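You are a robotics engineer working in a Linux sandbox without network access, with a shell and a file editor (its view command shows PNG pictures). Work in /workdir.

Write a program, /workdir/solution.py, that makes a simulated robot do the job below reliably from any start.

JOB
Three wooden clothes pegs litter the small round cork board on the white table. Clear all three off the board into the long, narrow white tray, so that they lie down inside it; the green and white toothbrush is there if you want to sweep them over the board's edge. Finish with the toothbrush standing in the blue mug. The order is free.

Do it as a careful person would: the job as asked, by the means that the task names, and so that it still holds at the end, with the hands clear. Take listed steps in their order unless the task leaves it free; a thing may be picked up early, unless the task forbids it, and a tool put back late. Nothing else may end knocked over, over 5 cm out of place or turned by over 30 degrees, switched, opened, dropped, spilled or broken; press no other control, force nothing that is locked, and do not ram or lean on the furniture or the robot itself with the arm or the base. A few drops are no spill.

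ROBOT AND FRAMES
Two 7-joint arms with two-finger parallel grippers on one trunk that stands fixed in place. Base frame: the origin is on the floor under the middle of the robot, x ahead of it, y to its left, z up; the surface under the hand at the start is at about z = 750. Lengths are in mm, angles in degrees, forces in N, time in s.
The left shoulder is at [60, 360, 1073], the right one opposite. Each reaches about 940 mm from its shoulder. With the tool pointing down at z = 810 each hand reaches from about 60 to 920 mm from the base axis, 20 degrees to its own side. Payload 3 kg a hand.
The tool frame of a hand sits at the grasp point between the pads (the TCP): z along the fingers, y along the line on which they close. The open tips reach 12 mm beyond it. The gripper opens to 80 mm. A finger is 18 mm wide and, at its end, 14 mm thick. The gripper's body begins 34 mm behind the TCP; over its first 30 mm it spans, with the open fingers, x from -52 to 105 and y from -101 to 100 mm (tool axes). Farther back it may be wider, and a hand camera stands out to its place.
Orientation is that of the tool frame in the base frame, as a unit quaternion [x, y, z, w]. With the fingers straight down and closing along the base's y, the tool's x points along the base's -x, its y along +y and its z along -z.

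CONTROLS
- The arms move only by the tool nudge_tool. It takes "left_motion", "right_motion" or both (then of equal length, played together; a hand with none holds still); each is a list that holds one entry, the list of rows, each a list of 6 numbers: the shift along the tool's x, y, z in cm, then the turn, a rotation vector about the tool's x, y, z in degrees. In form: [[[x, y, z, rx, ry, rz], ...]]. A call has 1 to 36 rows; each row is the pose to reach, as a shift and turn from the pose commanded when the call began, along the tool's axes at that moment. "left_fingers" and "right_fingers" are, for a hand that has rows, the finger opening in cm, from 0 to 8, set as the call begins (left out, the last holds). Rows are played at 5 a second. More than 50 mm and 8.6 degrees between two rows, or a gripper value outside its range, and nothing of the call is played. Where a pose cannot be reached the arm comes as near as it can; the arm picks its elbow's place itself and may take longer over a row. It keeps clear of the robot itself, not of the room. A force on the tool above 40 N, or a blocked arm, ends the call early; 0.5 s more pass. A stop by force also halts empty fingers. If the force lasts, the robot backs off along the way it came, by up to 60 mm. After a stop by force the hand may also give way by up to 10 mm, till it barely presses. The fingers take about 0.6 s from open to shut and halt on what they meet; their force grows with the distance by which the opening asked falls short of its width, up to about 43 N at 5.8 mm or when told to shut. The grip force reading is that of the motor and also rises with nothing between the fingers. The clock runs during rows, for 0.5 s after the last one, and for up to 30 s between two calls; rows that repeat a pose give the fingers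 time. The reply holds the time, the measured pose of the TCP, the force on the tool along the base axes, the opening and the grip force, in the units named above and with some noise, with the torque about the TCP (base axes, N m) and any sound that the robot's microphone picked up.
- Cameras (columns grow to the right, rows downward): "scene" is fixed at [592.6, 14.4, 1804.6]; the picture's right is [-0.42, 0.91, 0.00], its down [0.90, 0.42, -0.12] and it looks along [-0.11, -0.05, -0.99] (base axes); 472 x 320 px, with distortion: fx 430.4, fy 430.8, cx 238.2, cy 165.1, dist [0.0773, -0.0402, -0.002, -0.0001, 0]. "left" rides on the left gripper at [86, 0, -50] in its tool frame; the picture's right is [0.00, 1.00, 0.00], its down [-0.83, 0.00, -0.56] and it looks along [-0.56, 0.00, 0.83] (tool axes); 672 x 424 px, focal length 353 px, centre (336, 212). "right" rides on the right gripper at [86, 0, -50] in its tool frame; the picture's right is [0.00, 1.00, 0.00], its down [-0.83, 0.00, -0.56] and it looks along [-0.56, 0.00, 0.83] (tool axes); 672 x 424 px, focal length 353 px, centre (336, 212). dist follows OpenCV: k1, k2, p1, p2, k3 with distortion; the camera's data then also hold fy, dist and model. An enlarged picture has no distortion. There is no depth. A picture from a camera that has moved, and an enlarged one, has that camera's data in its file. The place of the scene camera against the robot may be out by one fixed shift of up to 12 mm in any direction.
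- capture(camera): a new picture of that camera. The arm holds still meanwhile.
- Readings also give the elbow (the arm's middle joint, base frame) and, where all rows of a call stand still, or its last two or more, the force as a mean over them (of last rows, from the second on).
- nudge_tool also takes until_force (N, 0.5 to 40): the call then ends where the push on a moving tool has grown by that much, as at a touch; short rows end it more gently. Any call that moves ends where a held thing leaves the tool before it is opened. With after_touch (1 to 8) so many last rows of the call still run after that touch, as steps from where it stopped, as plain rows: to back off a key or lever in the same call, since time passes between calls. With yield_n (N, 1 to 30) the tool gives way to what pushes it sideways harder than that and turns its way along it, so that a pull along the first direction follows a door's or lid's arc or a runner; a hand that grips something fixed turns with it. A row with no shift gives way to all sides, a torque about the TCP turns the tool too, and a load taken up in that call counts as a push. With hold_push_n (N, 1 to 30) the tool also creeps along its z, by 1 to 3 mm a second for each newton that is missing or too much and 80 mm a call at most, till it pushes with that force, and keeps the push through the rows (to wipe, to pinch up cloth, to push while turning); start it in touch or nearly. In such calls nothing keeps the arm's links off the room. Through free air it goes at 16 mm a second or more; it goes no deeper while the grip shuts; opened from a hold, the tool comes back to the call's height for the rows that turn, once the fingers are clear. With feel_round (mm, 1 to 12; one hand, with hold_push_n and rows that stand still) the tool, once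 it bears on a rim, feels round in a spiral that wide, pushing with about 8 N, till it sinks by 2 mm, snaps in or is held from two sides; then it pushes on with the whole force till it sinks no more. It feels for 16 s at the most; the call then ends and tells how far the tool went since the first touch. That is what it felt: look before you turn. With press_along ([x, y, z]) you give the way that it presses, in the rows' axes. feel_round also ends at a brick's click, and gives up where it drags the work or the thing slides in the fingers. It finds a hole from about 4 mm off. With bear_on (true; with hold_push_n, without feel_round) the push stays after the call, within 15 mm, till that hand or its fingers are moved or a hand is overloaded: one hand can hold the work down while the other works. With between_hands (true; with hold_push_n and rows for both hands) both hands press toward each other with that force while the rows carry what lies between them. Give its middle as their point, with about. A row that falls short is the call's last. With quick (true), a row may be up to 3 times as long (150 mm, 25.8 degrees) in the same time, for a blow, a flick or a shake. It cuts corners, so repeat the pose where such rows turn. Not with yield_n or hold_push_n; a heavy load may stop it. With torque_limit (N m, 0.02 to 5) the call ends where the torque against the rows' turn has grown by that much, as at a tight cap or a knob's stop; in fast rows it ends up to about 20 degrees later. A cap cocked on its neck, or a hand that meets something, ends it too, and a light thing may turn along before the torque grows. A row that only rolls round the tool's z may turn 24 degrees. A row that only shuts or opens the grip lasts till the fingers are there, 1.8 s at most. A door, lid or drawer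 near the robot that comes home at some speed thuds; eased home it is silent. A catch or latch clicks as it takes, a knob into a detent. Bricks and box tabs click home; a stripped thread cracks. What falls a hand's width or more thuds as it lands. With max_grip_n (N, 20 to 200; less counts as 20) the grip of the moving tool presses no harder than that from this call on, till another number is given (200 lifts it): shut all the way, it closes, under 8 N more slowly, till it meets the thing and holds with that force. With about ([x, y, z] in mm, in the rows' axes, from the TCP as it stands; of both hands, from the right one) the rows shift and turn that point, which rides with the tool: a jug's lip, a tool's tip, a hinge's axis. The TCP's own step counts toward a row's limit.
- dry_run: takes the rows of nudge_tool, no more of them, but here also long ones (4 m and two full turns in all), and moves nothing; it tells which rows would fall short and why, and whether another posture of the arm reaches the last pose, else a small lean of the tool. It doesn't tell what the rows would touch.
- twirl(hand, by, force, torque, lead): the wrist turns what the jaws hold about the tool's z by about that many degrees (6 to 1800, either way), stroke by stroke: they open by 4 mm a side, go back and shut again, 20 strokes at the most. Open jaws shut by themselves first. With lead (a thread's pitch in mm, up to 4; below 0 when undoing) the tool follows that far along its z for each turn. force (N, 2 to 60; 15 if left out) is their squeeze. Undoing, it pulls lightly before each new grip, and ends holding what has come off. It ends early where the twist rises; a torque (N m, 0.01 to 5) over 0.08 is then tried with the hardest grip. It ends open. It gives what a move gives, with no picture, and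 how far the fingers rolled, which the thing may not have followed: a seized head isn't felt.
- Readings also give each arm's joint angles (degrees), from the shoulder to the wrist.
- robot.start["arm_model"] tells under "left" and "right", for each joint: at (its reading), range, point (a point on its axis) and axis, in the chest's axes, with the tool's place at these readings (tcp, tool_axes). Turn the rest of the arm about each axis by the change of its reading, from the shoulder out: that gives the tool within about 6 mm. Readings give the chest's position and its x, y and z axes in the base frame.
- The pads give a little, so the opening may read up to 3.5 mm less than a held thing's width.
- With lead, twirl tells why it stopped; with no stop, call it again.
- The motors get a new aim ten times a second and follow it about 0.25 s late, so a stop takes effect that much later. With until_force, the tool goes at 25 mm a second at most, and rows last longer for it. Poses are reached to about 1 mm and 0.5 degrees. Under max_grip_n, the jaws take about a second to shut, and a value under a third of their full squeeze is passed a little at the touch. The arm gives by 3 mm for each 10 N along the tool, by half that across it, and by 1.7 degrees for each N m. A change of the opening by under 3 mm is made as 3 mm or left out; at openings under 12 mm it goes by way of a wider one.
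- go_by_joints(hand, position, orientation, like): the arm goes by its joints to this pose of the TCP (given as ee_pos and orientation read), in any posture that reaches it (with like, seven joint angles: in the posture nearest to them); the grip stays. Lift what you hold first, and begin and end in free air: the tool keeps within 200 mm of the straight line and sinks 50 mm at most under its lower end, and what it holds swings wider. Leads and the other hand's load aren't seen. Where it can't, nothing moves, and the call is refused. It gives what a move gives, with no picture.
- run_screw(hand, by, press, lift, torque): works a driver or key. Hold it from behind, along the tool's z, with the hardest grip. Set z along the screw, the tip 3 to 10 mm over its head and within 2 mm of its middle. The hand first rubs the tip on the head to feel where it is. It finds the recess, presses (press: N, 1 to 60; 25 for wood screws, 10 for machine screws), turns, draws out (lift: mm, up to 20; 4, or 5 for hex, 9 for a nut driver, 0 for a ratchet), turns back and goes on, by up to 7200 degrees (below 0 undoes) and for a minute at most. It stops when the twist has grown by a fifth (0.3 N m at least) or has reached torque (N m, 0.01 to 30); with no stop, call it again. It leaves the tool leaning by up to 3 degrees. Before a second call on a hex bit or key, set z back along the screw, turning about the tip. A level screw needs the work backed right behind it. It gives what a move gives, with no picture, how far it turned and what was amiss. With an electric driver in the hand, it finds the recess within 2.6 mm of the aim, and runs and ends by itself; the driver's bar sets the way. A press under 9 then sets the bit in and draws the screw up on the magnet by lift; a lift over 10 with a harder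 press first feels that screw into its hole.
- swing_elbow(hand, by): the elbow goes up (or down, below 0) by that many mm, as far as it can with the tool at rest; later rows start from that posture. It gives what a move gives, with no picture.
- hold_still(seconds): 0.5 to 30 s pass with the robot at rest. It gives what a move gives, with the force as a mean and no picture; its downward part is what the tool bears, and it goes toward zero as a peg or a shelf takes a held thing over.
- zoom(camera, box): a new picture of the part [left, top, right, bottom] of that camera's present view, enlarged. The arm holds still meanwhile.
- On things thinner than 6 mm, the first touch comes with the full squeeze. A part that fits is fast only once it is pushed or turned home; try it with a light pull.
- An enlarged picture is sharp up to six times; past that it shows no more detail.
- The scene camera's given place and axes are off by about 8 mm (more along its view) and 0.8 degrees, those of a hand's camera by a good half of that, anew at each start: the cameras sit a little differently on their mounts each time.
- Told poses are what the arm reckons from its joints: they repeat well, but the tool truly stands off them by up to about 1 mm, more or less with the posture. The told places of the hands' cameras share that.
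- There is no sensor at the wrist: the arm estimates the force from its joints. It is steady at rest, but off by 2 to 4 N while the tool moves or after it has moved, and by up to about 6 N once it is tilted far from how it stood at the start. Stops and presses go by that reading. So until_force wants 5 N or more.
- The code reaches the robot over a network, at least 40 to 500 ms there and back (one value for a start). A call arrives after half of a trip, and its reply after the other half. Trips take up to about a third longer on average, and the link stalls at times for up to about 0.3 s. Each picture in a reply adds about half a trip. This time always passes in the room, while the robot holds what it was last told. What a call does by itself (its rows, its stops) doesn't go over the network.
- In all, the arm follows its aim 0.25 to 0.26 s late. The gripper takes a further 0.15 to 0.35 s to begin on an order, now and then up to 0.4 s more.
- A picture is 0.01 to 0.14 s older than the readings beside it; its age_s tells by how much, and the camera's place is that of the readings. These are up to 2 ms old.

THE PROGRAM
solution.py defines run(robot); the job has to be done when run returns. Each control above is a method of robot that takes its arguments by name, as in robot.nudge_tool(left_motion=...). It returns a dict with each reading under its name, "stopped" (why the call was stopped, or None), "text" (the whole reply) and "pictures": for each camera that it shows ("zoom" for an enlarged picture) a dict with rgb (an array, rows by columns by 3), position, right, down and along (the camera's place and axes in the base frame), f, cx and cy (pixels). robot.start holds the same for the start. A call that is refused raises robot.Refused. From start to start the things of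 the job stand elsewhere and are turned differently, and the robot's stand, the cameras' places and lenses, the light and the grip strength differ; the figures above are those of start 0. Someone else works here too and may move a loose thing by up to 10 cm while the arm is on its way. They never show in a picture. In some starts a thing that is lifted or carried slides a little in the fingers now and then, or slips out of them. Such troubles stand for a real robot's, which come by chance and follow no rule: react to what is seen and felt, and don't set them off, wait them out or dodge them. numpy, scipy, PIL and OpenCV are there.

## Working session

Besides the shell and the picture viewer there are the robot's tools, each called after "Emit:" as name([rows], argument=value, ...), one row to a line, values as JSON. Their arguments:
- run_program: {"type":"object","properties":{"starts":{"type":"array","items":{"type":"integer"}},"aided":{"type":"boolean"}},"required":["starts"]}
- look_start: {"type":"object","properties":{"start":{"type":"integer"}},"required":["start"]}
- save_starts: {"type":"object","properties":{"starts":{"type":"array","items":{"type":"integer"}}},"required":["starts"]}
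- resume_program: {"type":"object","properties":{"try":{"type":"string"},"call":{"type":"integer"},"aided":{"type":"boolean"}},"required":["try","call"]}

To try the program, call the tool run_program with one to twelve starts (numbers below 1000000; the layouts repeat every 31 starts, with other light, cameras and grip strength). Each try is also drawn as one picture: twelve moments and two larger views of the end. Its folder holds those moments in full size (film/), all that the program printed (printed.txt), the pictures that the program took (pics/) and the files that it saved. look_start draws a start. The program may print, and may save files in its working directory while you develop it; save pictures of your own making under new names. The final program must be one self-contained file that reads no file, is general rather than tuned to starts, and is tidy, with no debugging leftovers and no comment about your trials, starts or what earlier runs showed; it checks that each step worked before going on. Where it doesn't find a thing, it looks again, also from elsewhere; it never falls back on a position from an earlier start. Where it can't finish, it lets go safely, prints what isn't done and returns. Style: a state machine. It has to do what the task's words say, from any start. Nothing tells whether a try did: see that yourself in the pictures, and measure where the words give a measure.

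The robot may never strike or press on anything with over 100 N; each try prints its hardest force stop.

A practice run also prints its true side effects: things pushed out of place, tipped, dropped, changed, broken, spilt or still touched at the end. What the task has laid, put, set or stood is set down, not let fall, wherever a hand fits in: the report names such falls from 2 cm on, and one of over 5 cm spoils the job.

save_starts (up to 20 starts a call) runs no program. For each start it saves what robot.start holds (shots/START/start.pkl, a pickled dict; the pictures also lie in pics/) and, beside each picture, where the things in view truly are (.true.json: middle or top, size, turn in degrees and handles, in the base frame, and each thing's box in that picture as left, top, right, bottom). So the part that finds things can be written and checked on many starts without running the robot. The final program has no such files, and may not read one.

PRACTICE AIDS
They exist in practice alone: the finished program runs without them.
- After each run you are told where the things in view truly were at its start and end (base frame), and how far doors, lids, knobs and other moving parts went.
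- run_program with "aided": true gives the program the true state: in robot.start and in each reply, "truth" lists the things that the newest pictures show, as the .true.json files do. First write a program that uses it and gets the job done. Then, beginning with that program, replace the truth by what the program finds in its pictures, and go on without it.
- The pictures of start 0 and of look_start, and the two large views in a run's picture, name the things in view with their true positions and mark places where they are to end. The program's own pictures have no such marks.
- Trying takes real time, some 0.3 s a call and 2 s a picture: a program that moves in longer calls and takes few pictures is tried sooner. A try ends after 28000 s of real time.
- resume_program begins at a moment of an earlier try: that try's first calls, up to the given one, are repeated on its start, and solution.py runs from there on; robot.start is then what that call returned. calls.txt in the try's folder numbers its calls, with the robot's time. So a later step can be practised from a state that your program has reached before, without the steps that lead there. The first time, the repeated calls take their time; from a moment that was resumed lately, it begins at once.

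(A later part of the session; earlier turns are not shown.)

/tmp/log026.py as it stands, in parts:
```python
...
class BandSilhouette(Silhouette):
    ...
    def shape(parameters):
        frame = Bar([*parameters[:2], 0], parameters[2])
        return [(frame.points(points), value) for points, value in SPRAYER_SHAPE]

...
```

View /workdir/runs/028_start241/film.png

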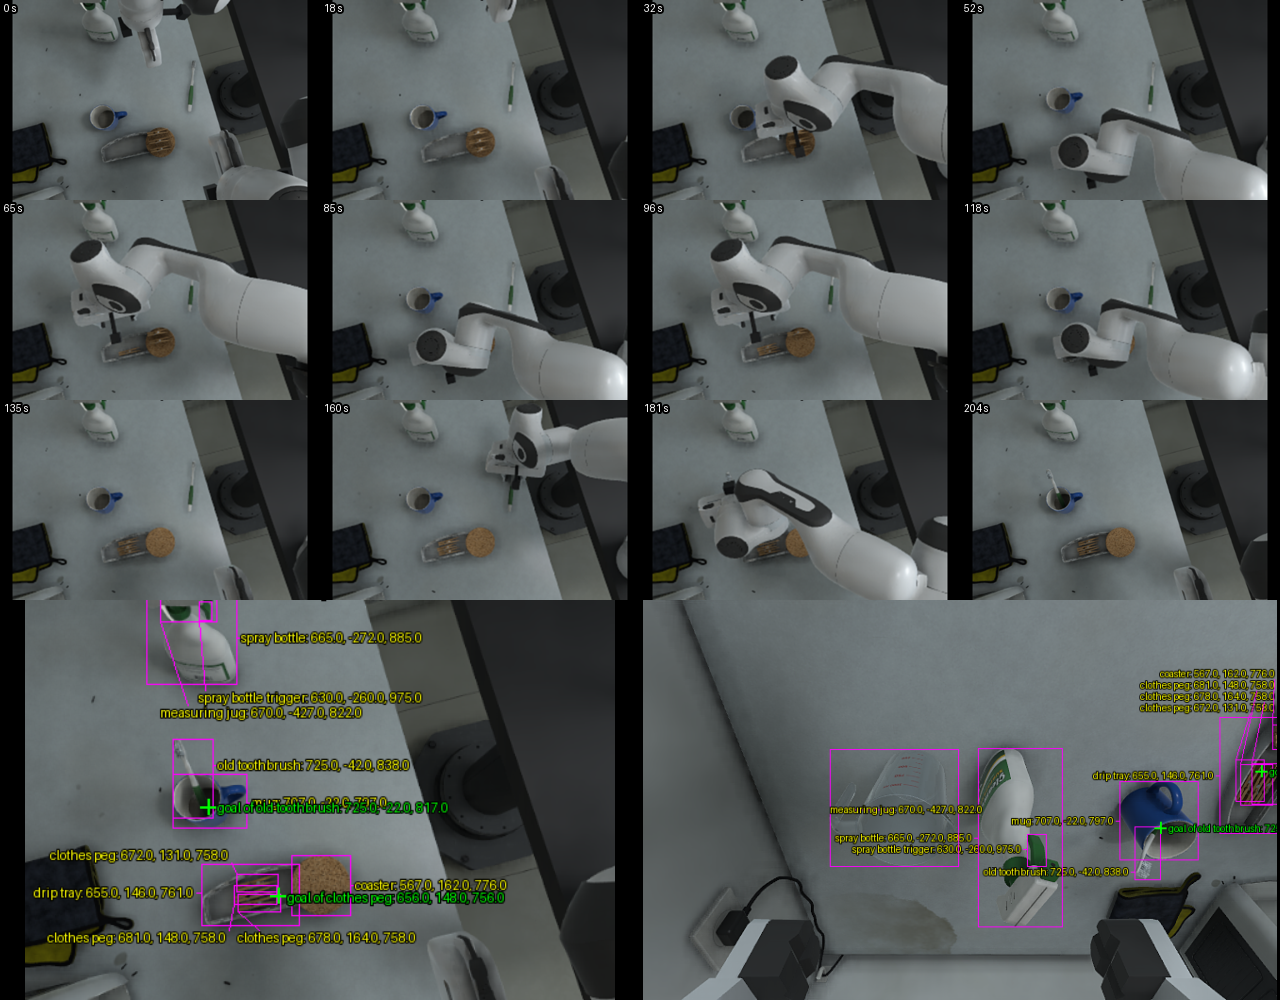

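View /workdir/runs/028_start230/film.png

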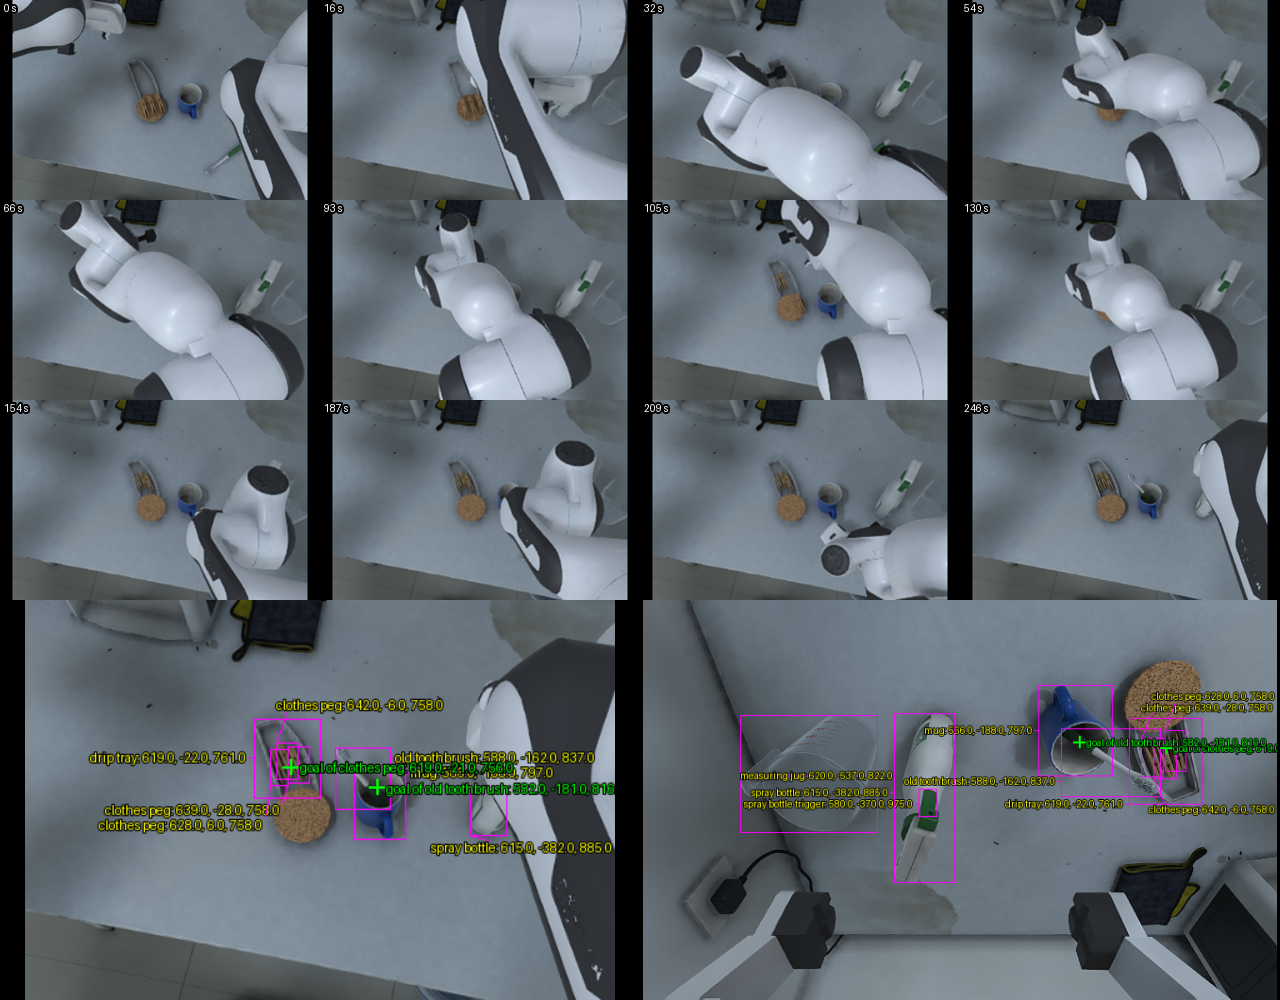

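```bash
cd /workdir && cat src/e_job.py
```

```text
# ---------------------------------------------------------------- the job

class State(Enum):
    SURVEY = auto()
    CHOOSE_TASK = auto()
    LOOK_AT_PEGS = auto()
    PICK_PEG = auto()
    PLACE_PEG = auto()
    LOOK_AT_BRUSH = auto()
    CHOOSE_GRASP = auto()
    PICK_BRUSH = auto()
    SWING_BRUSH = auto()
    LAY_BRUSH = auto()
    LOOK_AT_MUG = auto()
    CARRY_BRUSH = auto()
    STAND_BRUSH = auto()
    CHECK_MUG = auto()
    FINISH = auto()


# Poses high over the left half of the table from which to survey it; the right arm mirrors them.
SURVEYS = (np.array([[420, 200, 1170, 0, 22, 0], [480, 140, 1170, 0, -8, 0], [480, 420, 1170, 0, -10, 0]], float),
           np.array([[400, 360, 1150, 0, 34, 0], [600, 300, 1180, 0, 25, 0], [480, 40, 1150, 0, 30, 0]], float))
# Sets of offsets (ahead, to the left) from which to look at a thing.
STEREO = ([(-30, -50), (30, 50)], [(-30, 50), (30, -50)])
PAST_THE_BRUSH = ([(-20, 85)], [(-20, -85)])
# Places in the tray's frame at which to look for a peg that is missing.
AROUND_THE_TRAY = ([-30, 120], [-30, -120], [-190, 0], [160, 0])
MOST_SURVEYS, MOST_PEG_LOOKS, MOST_BRUSH_LOOKS, MOST_AIMS = 3, 18, 14, 5
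THINNEST_HOLD, THICKEST_BRUSH = 1.5, 19.0


def lies_in(tray, peg):
    ends = peg.points([[-33, 0, 0], [33, 0, 0]])
    return tray.depth(ends).min() > 3 and ends[:, 2].max() < TRAY_RIM - 2


class Job:
    """The state machine: each state is the method of its name and returns the next state."""

    def __init__(self, robot):
        self.robot = robot
        self.arms = [Arm(robot, side) for side in ('left', 'right')]
        self.room = Room(self.arms)
        self.overview = [View(robot.start['pictures'][arm.side], arm.camera, arm.width) for arm in self.arms]
        self.others = {find_sprayer: [], find_jug: [], find_dispenser: []}
        self.arm = self.arms[1]
        self.visits, self.fumbles = Counter(), Counter()
        self.plan = self.planner = self.brush = self.held = None
        self.aims = self.brush_misses = 0
        self.pegs_done = self.brush_done = False

    def run(self):
        state = State.SURVEY
        while state is not None:
            self.visits[state] += 1
            try:
                state = getattr(self, state.name.lower())()
            except self.robot.Refused as refusal:
                print('The robot refused a call:', refusal)
                state = None if state is State.FINISH else State.FINISH

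    # ---- moving and looking

    def travel(self, leg, step=40.0):
        """Take the working arm by a clear way to the leg's goal; tells whether it arrived."""
        found = self.room.route(self.arm, leg)
        if found is None:
            return False
        holding = leg.load is not None
        stopped = self.arm.move(*found[0], opening=None if holding else leg.opening, step=step)
        return not stopped and self.arm.near(leg.goal, 8.0)

    def rest(self):
        """Take the working arm out of the way; if it does not get there, first raise its hand and elbow."""
        arm = self.arm
        for _ in range(3):
            if arm.near(arm.rest) or self.travel(Leg(arm.rest, WIDE_OPEN)):
                break
            arm.feel(arm.pose + UP * 40, step=10.0)
            arm.read(self.robot.swing_elbow(hand=arm.side, by=100))

    def use(self, arm):
        if arm is not self.arm:
            self.rest()
            self.arm = arm

    def nearest_first(self, point):
        return sorted(self.arms, key=lambda arm: np.linalg.norm((point - arm.shoulder)[:2]))

    def look_at(self, target, distance, yaws=(), pitches=(25, 5), spreads=STEREO, load=None):
        """Views of target from above, one from each offset of the first spread that the arm can make."""
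        arm = self.arm
        straight_on = bearing(target - arm.shoulder)
        yaws = sorted((wrap(yaw, arm.easy_yaw(target)) for yaw in yaws), key=lambda yaw: abs(yaw - straight_on))
        opening, options = WIDE_OPEN if load is None else arm.width, []
        for farther, yaw, pitch, spread in product((0, 70, 160), [*yaws, straight_on, 0.0], pitches, spreads):
            pose = view_pose(target, distance + farther, yaw, pitch)
            legs = [Leg(pose + np.r_[ahead * heading(yaw) + left * heading(yaw + 90), 0, 0, 0], opening, False, load)
                    for ahead, left in spread]
            options.append(sorted(legs, key=lambda leg: np.linalg.norm((leg.goal - arm.pose)[:3])))
        for legs in sorted(options, key=lambda legs: not all(self.room.in_sight(target, leg.goal) for leg in legs)):
            if (all(self.room.clearance(arm, leg.goal, leg) > ROOM_TO_TRAVEL for leg in legs)
                    and self.room.feasible(arm, legs)):
                return [arm.look() for leg in legs if self.travel(leg, 40.0 if load is None else 25.0)]
        return []

    def look_by(self, arms, target, distance, yaws=()):
        """A stereo pair of target by the first of these arms that can take one; or no views."""
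        for arm in (*arms, arms[0]):
            self.use(arm)
            views = self.look_at(target, distance, yaws)
            if len(views) == 2:
                return views
        return []

    def working_arm_first(self):
        return sorted(self.arms, key=lambda arm: arm is not self.arm)

    def sweep(self, number):
        """Views of the whole table by both arms, from one set of poses and the other in turn."""
        views = []
        for arm in self.arms:
            self.use(arm)
            mirror = [1, np.sign(arm.shoulder[1]), 1, 1, 1, 1]
            views += [arm.look() for pose in SURVEYS[number % 2] if self.travel(Leg(pose * mirror, WIDE_OPEN))]
        return views

    def notice_mug(self, views, slack=12.0):
        """Take note if these views show the mug at another place; tells whether they do."""
        known, seen = self.room.mug, find_mug(views, self.room.mug) if views else None
        moved = seen is not None and (known is None or np.linalg.norm(seen.centre - known.centre) > slack)
        if moved:
            self.room.mug = seen
        return moved

    def look_from_hover(self, opening):
        """A close view from just over the planned grasp; None if the hand did not get there or the mug has moved."""
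        if not self.travel(Leg(self.plan.hover, opening)):
            return None
        view = self.arm.look()
        return None if self.notice_mug([view], 25.0) else view

    def notice_brush(self, views):
        """The brush as these views show it, or None; takes note of whether it stands in the mug."""
        self.notice_mug(views)
        found = find_brush(views, self.room)
        self.brush_done = stands_in_mug(views, self.room, found)
        return found

    def brush_waits(self):
        """Whether the brush is still to be done, and there is hope for it."""
        found = self.brush is not None and self.room.mug is not None
        return found and not self.brush_done and self.visits[State.LOOK_AT_BRUSH] < MOST_BRUSH_LOOKS

    def holds(self):
        return self.arm.gripping and self.arm.width > THINNEST_HOLD

    def let_go(self, opening):
        """Ease off, open the fingers and rise clear."""
        self.arm.move(self.arm.pose + UP * 0.5)
        self.arm.grip(opening)
        self.arm.feel(self.arm.pose + UP * 45, step=10.0)

    def set_down(self):
        """Lower what the hand holds until it rests on something."""
        self.arm.feel(self.arm.pose - UP * (self.arm.pose[2] - TABLE), step=2.0)

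    def reach_brush(self):
        """Look at the brush once more from close by and lower the fingers to it; tells whether they got there."""
        arm, plan = self.arm, self.plan
        view = self.look_from_hover(plan.opening)
        seen = view and refit_brush(view, self.room, self.brush)
        if seen is None:
            return False
        shift = self.brush.shift_to(seen, plan.grasp)
        arm.move(plan.hover + shift)
        arm.lower(plan.grasp + shift, 4)
        reached = arm.near(plan.grasp + shift - UP * 1.5, 6.0)
        arm.move(arm.pose + UP * 1.0)
        return reached

    def brush_lost(self):
        """The brush has left the fingers: it is somewhere below, and may have hit the pegs."""
        brush = brush_in_room(self.held, self.arm.pose)
        self.brush = Bar([*brush.centre[:2], BRUSH_AXIS], brush.yaw)
        self.pegs_done = False
        self.let_go(BRUSH_RELEASE)
        return State.CHECK_MUG

    # ---- the states: getting to know the table

    def survey(self):
        """Find the things of the job and what stands around them; from the second time on, the tray from closer by."""
        room = self.room
        self.overview += self.sweep(self.visits[State.SURVEY] - 1)
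        views = self.overview
        if not views:
            return State.FINISH
        self.others = {find: find(views) or known for find, known in self.others.items()}
        room.table_front, wall = table_bounds(views)
        room.sprayers, room.bystanders = self.others[find_sprayer][:1], sum(self.others.values(), [wall])
        room.mug = find_mug(views, room.mug) or room.mug
        board, tray = find_board(views), None
        if board is not None:
            closer = self.look_by(self.nearest_first(board), board, 340) if self.visits[State.SURVEY] > 1 else []
            tray = find_tray(closer or views, board, room.tray, 0.22)
        if tray is not None:
            room.board, room.tray = board, tray
        if not self.brush_done:
            room.brush = self.brush = find_brush(views, room) or self.brush
        if not all((tray, room.mug, self.brush, *self.others.values())) and self.visits[State.SURVEY] < MOST_SURVEYS:
            return State.SURVEY
        self.overview = []
        return State.CHOOSE_TASK

    def choose_task(self):
        """The pegs come first, as long as there is hope for them."""
        room = self.room
        room.brush = self.brush
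        if not self.pegs_done and room.tray is not None and self.visits[State.LOOK_AT_PEGS] < MOST_PEG_LOOKS:
            return State.LOOK_AT_PEGS
        return State.LOOK_AT_BRUSH if self.brush_waits() else State.FINISH

    # ---- the states: the pegs

    def look_at_pegs(self):
        """See where the pegs are, and plan the next one that does not yet lie in the tray.

        A brush that lies over the tray is taken away first."""
        room = self.room
        across = (room.tray.yaw + 90, room.tray.yaw - 90)
        middle = np.r_[(2 * room.tray.centre + room.board)[:2] / 3, TRAY_RIM]
        views = self.look_by(self.nearest_first(room.board), middle, 230, across)
        board = find_board(views) if views else None
        tray = None if board is None else find_tray(views, board, room.tray, 0.45)
        if tray is not None:
            room.board, room.tray = board, tray
            room.pegs = find_pegs(views, room)
        self.notice_mug(views)
        if self.brush_waits() and room.tray.depth(brush_balls(self.brush)[:, :3]).max() > 0:
            return State.LOOK_AT_BRUSH
        if tray is None:
            return State.SURVEY
        for place in AROUND_THE_TRAY:
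            if len(room.pegs) < PEG_COUNT and all(lies_in(tray, peg) for peg in room.pegs):
                views = self.look_at(tray.points([*place, TRAY_RIM]), 230, across)
                room.pegs += [peg for peg in find_pegs(views, room) if peg.covered(views, room.pegs) < 0.35]
        astray = sorted((peg for peg in room.pegs if not lies_in(tray, peg)), key=lambda peg: -tray.own(peg.centre)[1])
        self.pegs_done = len(room.pegs) >= PEG_COUNT and not astray
        for piled, arm in product((False, True), self.working_arm_first()) if astray else ():
            self.use(arm)
            self.plan = plan_peg(room, arm, astray, self.fumbles, piled)
            if self.plan is not None:
                return State.PICK_PEG
        return State.CHOOSE_TASK

    def pick_peg(self):
        """Look at the peg once more from close by, take it and check the width held."""
        arm, plan, hold = self.arm, self.plan, self.plan.hold
        view = self.look_from_hover(hold.opening)
        seen = view and refit_peg(view, plan.peg)
        if seen is not None:
            shift = plan.peg.shift_to(seen, plan.grasp)
            arm.move(plan.hover + shift)
            arm.feel(plan.entry + shift)
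            if hold.slide and arm.near(plan.entry + shift, 3.0):
                arm.feel(plan.grasp + shift)
            if arm.near(plan.grasp + shift, 3.0):
                arm.grip(0.0)
                if abs(arm.width - hold.width) < 4:
                    self.room.pegs.remove(plan.peg)
                    self.fumbles.clear()
                    return State.PLACE_PEG
            self.let_go(hold.opening)
        self.fumbles[hold.kind] += 1
        return State.CHOOSE_TASK

    def place_peg(self):
        """Carry the peg low over the tray and lay it on the floor, a little aside if something is in the way."""
        arm, plan, hold = self.arm, self.plan, self.plan.hold
        arm.move(np.r_[arm.pose[:2], plan.lifted[2], arm.pose[3:]], step=10.0)
        if self.holds() and self.travel(Leg(plan.over, hold.width, False, np.zeros((0, 4))), step=20.0):
            for aside in (0, -3, 3, -6):
                down = plan.down + np.r_[aside * self.room.tray.axes[:, 1], 0, 0, 0]
                if aside:
                    arm.move(arm.pose + UP * 4, np.r_[down[:2], arm.pose[2] + 4, down[3:]])
                arm.lower(down, 3 if plan.fall < 2 else 0)
                if not self.holds() or arm.pose[2] < down[2] + 7:
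                    break
        elif self.holds():
            self.set_down()
        self.let_go(min(arm.width + RELEASE_GAP, WIDE_OPEN))
        return State.CHOOSE_TASK

    # ---- the states: the toothbrush

    def look_at_brush(self):
        """See from close by where the brush lies; search the whole table if it is not there."""
        room = self.room
        yaws = ((), (70,), (-70,))[self.brush_misses % 3]
        views = self.look_by(self.nearest_first(room.mug.centre), self.brush.points([-15, 0, 0]), 270, yaws)
        found = self.notice_brush(views)
        as_expected = found is not None and gap_between(found, self.brush, [BAND_MIDDLE, 0, 0]) < 50
        if found is None and not self.brush_done:
            self.brush_misses += 1
            found = find_brush(self.sweep(self.brush_misses), room)
        self.brush = found or self.brush
        return State.CHOOSE_GRASP if as_expected and not self.brush_done else State.CHOOSE_TASK

    def choose_grasp(self):
        """Choose the arm that takes the brush to the mug, or else one that first lays or swings it into the open."""
        room = self.room
        room.brush = None
        choices = [(plan_brush, arm) for arm in self.nearest_first(room.mug.centre)]
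        choices += product((plan_shift, plan_swing), self.nearest_first(self.brush.centre))
        for planner, arm in sorted(choices, key=lambda choice: self.fumbles[choice] // 2):
            self.use(arm)
            found = planner(room, arm, self.brush)
            if found is not None:
                self.planner, (self.plan, self.held) = planner, found
                return State.SWING_BRUSH if planner is plan_swing else State.PICK_BRUSH
        return State.CHOOSE_TASK

    def pick_brush(self):
        """Take the brush and check that it comes up."""
        arm, plan = self.arm, self.plan
        if self.reach_brush():
            arm.grip(0.0)
            if self.holds() and arm.width < THICKEST_BRUSH:
                stopped = arm.move(arm.pose + plan.drawn - plan.grasp, arm.pose + plan.lifted - plan.grasp, step=10.0)
                if self.holds() and not stopped:
                    self.aims = 0
                    return State.LOOK_AT_MUG if self.planner is plan_brush else State.LAY_BRUSH
        self.let_go(plan.opening)
        self.fumbles[self.planner, arm] += 1
        return State.CHOOSE_TASK

    def swing_brush(self):
        """Push one end of the brush along the table to where the hand has room."""
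        arm, plan = self.arm, self.plan
        if self.reach_brush():
            clear = arm.pose + UP * 1.5
            arm.feel(clear, clear + plan.drawn - plan.grasp, step=3.0)
            self.brush = brush_in_room(self.held, arm.pose)
        self.let_go(plan.opening)
        self.fumbles[self.planner, arm] += 1
        return State.CHOOSE_TASK

    def lay_brush(self):
        """Lay the brush down in the open, where it is easy to take."""
        arm = self.arm
        if self.planner is plan_shift:
            self.fumbles.clear()
        else:
            self.fumbles[self.planner, arm] += 2
        down = plan_lay(self.room, arm, self.held, [*open_spots(self.room, self.brush), self.brush])
        if down is not None and self.travel(Leg(down + UP * 30, arm.width, False, brush_balls(self.held)), step=25.0):
            arm.lower(down, 4)
        elif self.holds():
            self.set_down()
        if not self.holds():
            return self.brush_lost()
        self.brush = brush_in_room(self.held, arm.pose)
        self.let_go(40.0)
        return State.CHOOSE_TASK

    def look_at_mug(self):
        """Look past the held brush for the mug's present place."""
        room, arm = self.room, self.arm
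        yaws = [plan.down[3] for plan in [plan_stand(room, arm, self.held)] if plan is not None]
        for distance, spreads in ((230, PAST_THE_BRUSH), (330, PAST_THE_BRUSH[::-1])):
            views = self.look_at(room.mug.centre + [0, 0, MUG_RIM], distance, yaws, (0, -15, 20), spreads,
                                 brush_balls(self.held))
            if not self.holds():
                return self.brush_lost()
            mug = find_mug(views, room.mug) if views else None
            if mug is not None:
                room.mug, self.held = mug, refit_held(views[0], arm, self.held) or self.held
                return State.CARRY_BRUSH
        return State.LAY_BRUSH

    def carry_brush(self):
        """Bring the brush upright over the mug, and see that it has not slid in the fingers."""
        arm = self.arm
        self.aims += 1
        self.plan = plan_stand(self.room, arm, self.held) if self.aims <= MOST_AIMS else None
        if self.plan is None:
            return State.LAY_BRUSH
        arrived = self.travel(stand_legs(self.plan, self.held)[0], step=25.0)
        seen = refit_held(arm.look(), arm, self.held)
        if not self.holds():
            return self.brush_lost()
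        if seen is None:
            return State.LAY_BRUSH
        slid, self.held = seen is not self.held, seen
        return State.STAND_BRUSH if arrived and not slid else State.CARRY_BRUSH

    def stand_brush(self):
        """Lower the brush into the mug and let go once its handle is on the mug's floor.

        A mug that is not seen around the handle is looked for from above twice more."""
        arm, plan = self.arm, self.plan
        arm.lower(plan.down, 8)
        view = arm.look()
        if not self.holds():
            return self.brush_lost()
        seen = brush_in_room(refit_held(view, arm, self.held) or self.held, arm.pose)
        caught_on_rim = seen.points(FOOT)[2] > MUG_RIM - 25
        if caught_on_rim or not arm.near(plan.down, 16.0) or not (self.aims > 2 or shows_mug(view, self.room.mug)):
            arm.feel(plan.above)
            return State.LOOK_AT_MUG
        arm.move(arm.pose + UP * 1.0)
        self.brush = brush_in_room(self.held, arm.pose)
        arm.grip(BRUSH_RELEASE)
        arm.feel(plan.back, step=10.0)
        return State.CHECK_MUG

    def check_mug(self):
        """See whether the mug stands with the brush in it."""
        room = self.room
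        room.brush = self.brush
        views = self.look_by(self.working_arm_first(), room.mug.centre + [0, 0, MUG_RIM], 270)
        self.brush = self.notice_brush(views) or self.brush
        return State.CHOOSE_TASK

    def finish(self):
        """Set down whatever is still held, take the hands clear and tell what is not done."""
        if not self.pegs_done:
            print('Not done: the three pegs were not all seen lying in the tray.')
        if not self.brush_done:
            print('Not done: the toothbrush was not seen standing in the mug.')
        if self.holds():
            self.set_down()
            self.let_go(min(self.arm.width + 2 * RELEASE_GAP, WIDE_OPEN))
        self.rest()
        return None


def run(robot):
    Job(robot).run()
```

```bash
cd /workdir && for s in 241 230 244 246; do echo == $s; ls runs/028_start$s/pics | grep png | tr '\n' ' '; echo; done; for d in runs/028_start*; do echo $d $(wc -l < $d/calls.txt) $(grep -c capture $d/calls.txt) $(tail -1 $d/calls.txt); done; sed -n 18,45p runs/028_start241/calls.txt
```

```text
== 241
000_left.png 000_right.png 000_scene.png 004_left.png 008_left.png 011_left.png 016_right.png 020_right.png 023_right.png 029_left.png 032_left.png 036_left.png 053_left.png 056_left.png 060_left.png 077_left.png 080_left.png 084_left.png 100_left.png 103_left.png 108_right.png 112_right.png 117_left.png 127_left.png 131_left.png 136_left.png 144_right.png 147_right.png 
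== 230
000_left.png 000_right.png 000_scene.png 004_left.png 008_left.png 012_left.png 017_right.png 020_right.png 024_right.png 028_right.png 031_right.png 035_right.png 052_right.png 055_right.png 060_right.png 077_right.png 080_right.png 084_right.png 101_right.png 104_right.png 108_right.png 111_right.png 115_right.png 122_right.png 125_right.png 128_right.png 132_right.png 136_right.png 146_right.png 149_right.png 154_right.png 161_right.png 164_right.png 
== 244
000_left.png 000_right.png 000_scene.png 004_left.png 008_left.png 011_left.png 016_right.png 020_right.png 023_right.png 028_left.png 032_left.png 037_left.png 055_left.png 059_left.png 064_left.png 082_left.png 085_left.png 090_left.png 107_left.png 110_left.png 115_right.png 118_right.png 122_right.png 132_right.png 136_right.png 141_right.png 147_right.png 151_right.png 
== 246
000_left.png 000_right.png 000_scene.png 005_left.png 008_left.png 012_left.png 017_right.png 020_right.png 024_right.png 029_left.png 033_left.png 037_left.png 055_left.png 059_left.png 063_left.png 081_left.png 084_left.png 088_left.png 104_left.png 107_left.png 112_right.png 115_right.png 122_left.png 134_left.png 137_left.png 142_left.png 149_left.png 152_left.png 
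runs/028_start229 123 25 123 220.6 s nudge_tool
runs/028_start230 138 30 138 245.6 s nudge_tool
runs/028_start233 148 28 148 325.3 s nudge_tool
runs/028_start241 122 25 122 203.7 s nudge_tool
runs/028_start242 142 28 142 255.0 s nudge_tool
runs/028_start243 120 25 120 189.7 s nudge_tool
runs/028_start244 126 25 126 223.2 s nudge_tool
runs/028_start245 146 28 146 257.9 s nudge_tool
runs/028_start246 125 25 125 245.9 s nudge_tool
runs/028_start247 123 25 123 264.3 s nudge_tool
runs/028_start271 119 25 119 190.0 s nudge_tool
runs/028_start332 119 25 119 209.7 s nudge_tool
18 21.5 s nudge_tool
19 22.6 s hold_still
20 22.6 s capture
21 27.2 s nudge_tool
22 31.3 s nudge_tool
23 32.4 s hold_still
24 32.4 s capture
25 33.7 s nudge_tool
26 34.8 s hold_still
27 34.8 s capture
28 40.3 s nudge_tool
29 41.3 s hold_still
30 41.4 s capture
31 42.3 s nudge_tool
32 45.3 s nudge_tool
33 46.8 s nudge_tool
34 47.8 s nudge_tool
35 52.1 s nudge_tool
36 54.3 s nudge_tool
37 57.0 s nudge_tool
38 57.7 s nudge_tool
39 59.7 s nudge_tool
40 62.1 s nudge_tool
41 64.5 s nudge_tool
42 65.6 s hold_still
43 65.7 s capture
44 67.7 s nudge_tool
45 68.7 s hold_still
```

```bash
cd /workdir && cat > /tmp/mont.py <<'E'
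import sys, cv2, numpy as np
out=sys.argv[1]; fs=sys.argv[2:]
ims=[]
for f in fs:
    im=cv2.imread(f); im=cv2.resize(im,(448,283)); cv2.putText(im,f.split('/')[-1],(5,18),0,0.55,(0,255,255),1); ims.append(im)
while len(ims)%3: ims.append(np.zeros_like(ims[0]))
cv2.imwrite(out,np.vstack([np.hstack(ims[i:i+3]) for i in range(0,len(ims),3)]))
E
p=runs/028_start230/pics; python3 /tmp/mont.py /tmp/m230.png $p/108_right.png $p/111_right.png $p/115_right.png $p/122_right.png $p/125_right.png $p/128_right.png $p/132_right.png $p/136_right.png $p/146_right.png $p/149_right.png $p/154_right.png $p/161_right.png
p=runs/028_start241/pics; python3 /tmp/mont.py /tmp/m241.png $p/029_left.png $p/032_left.png $p/036_left.png $p/053_left.png $p/056_left.png $p/060_left.png
```

```text
(no output)
```

View /tmp/m230.png

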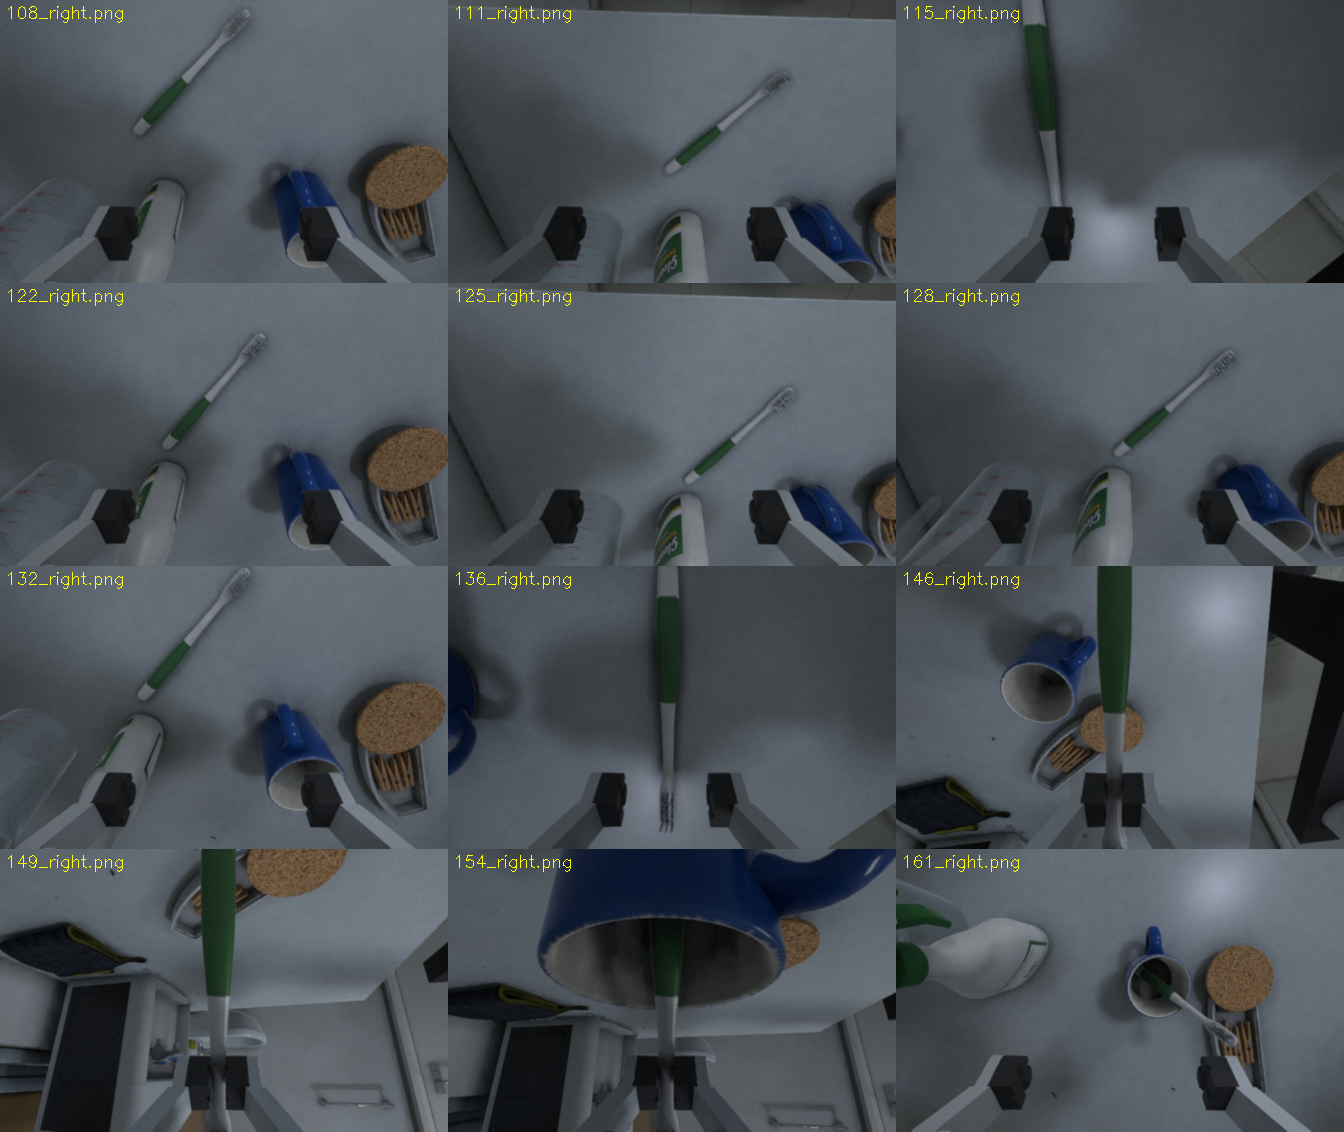

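View /tmp/m241.png

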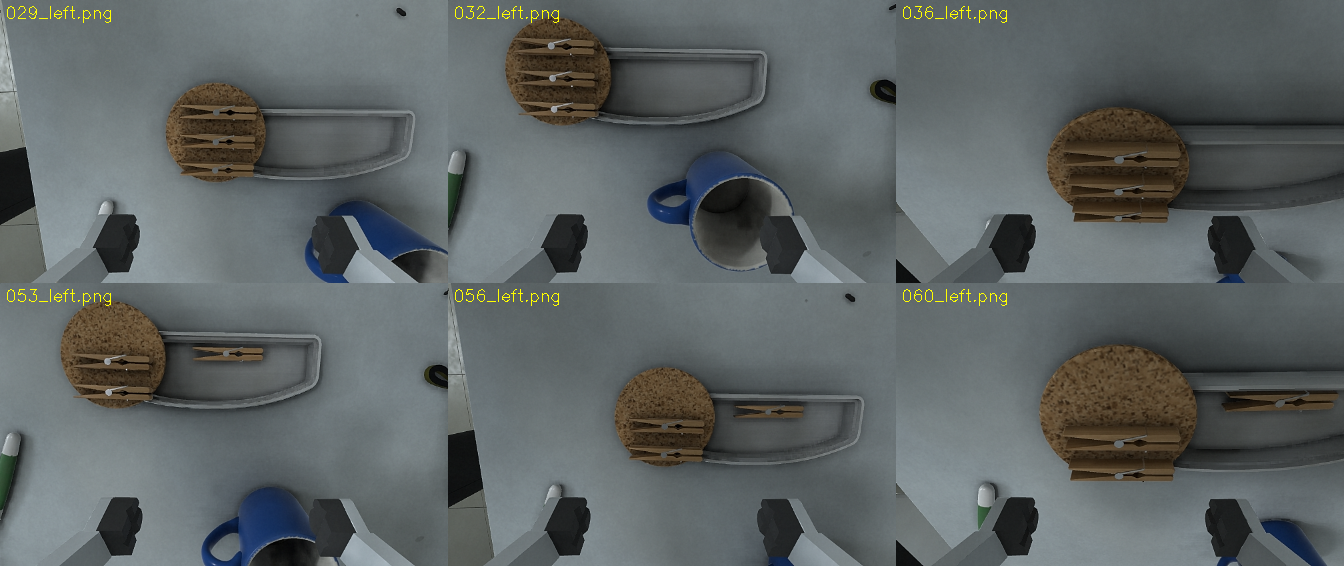

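```bash
cd /workdir && fs=""; for s in 233 242 245; do fs="$fs $(ls runs/028_start$s/pics/*.png | tail -12 | head -9 | tr '\n' ' ')"; done; python3 /tmp/mont.py /tmp/m3.png $fs; python3 -c "
import cv2; im=cv2.imread('/tmp/m3.png'); h=im.shape[0]//3
import numpy as np
im=np.hstack([im[i*h:(i+1)*h] for i in range(3)]); cv2.imwrite('/tmp/m3.png', cv2.resize(im,None,fx=0.48,fy=0.48,interpolation=cv2.INTER_AREA))"
```

```text
(no output)
```

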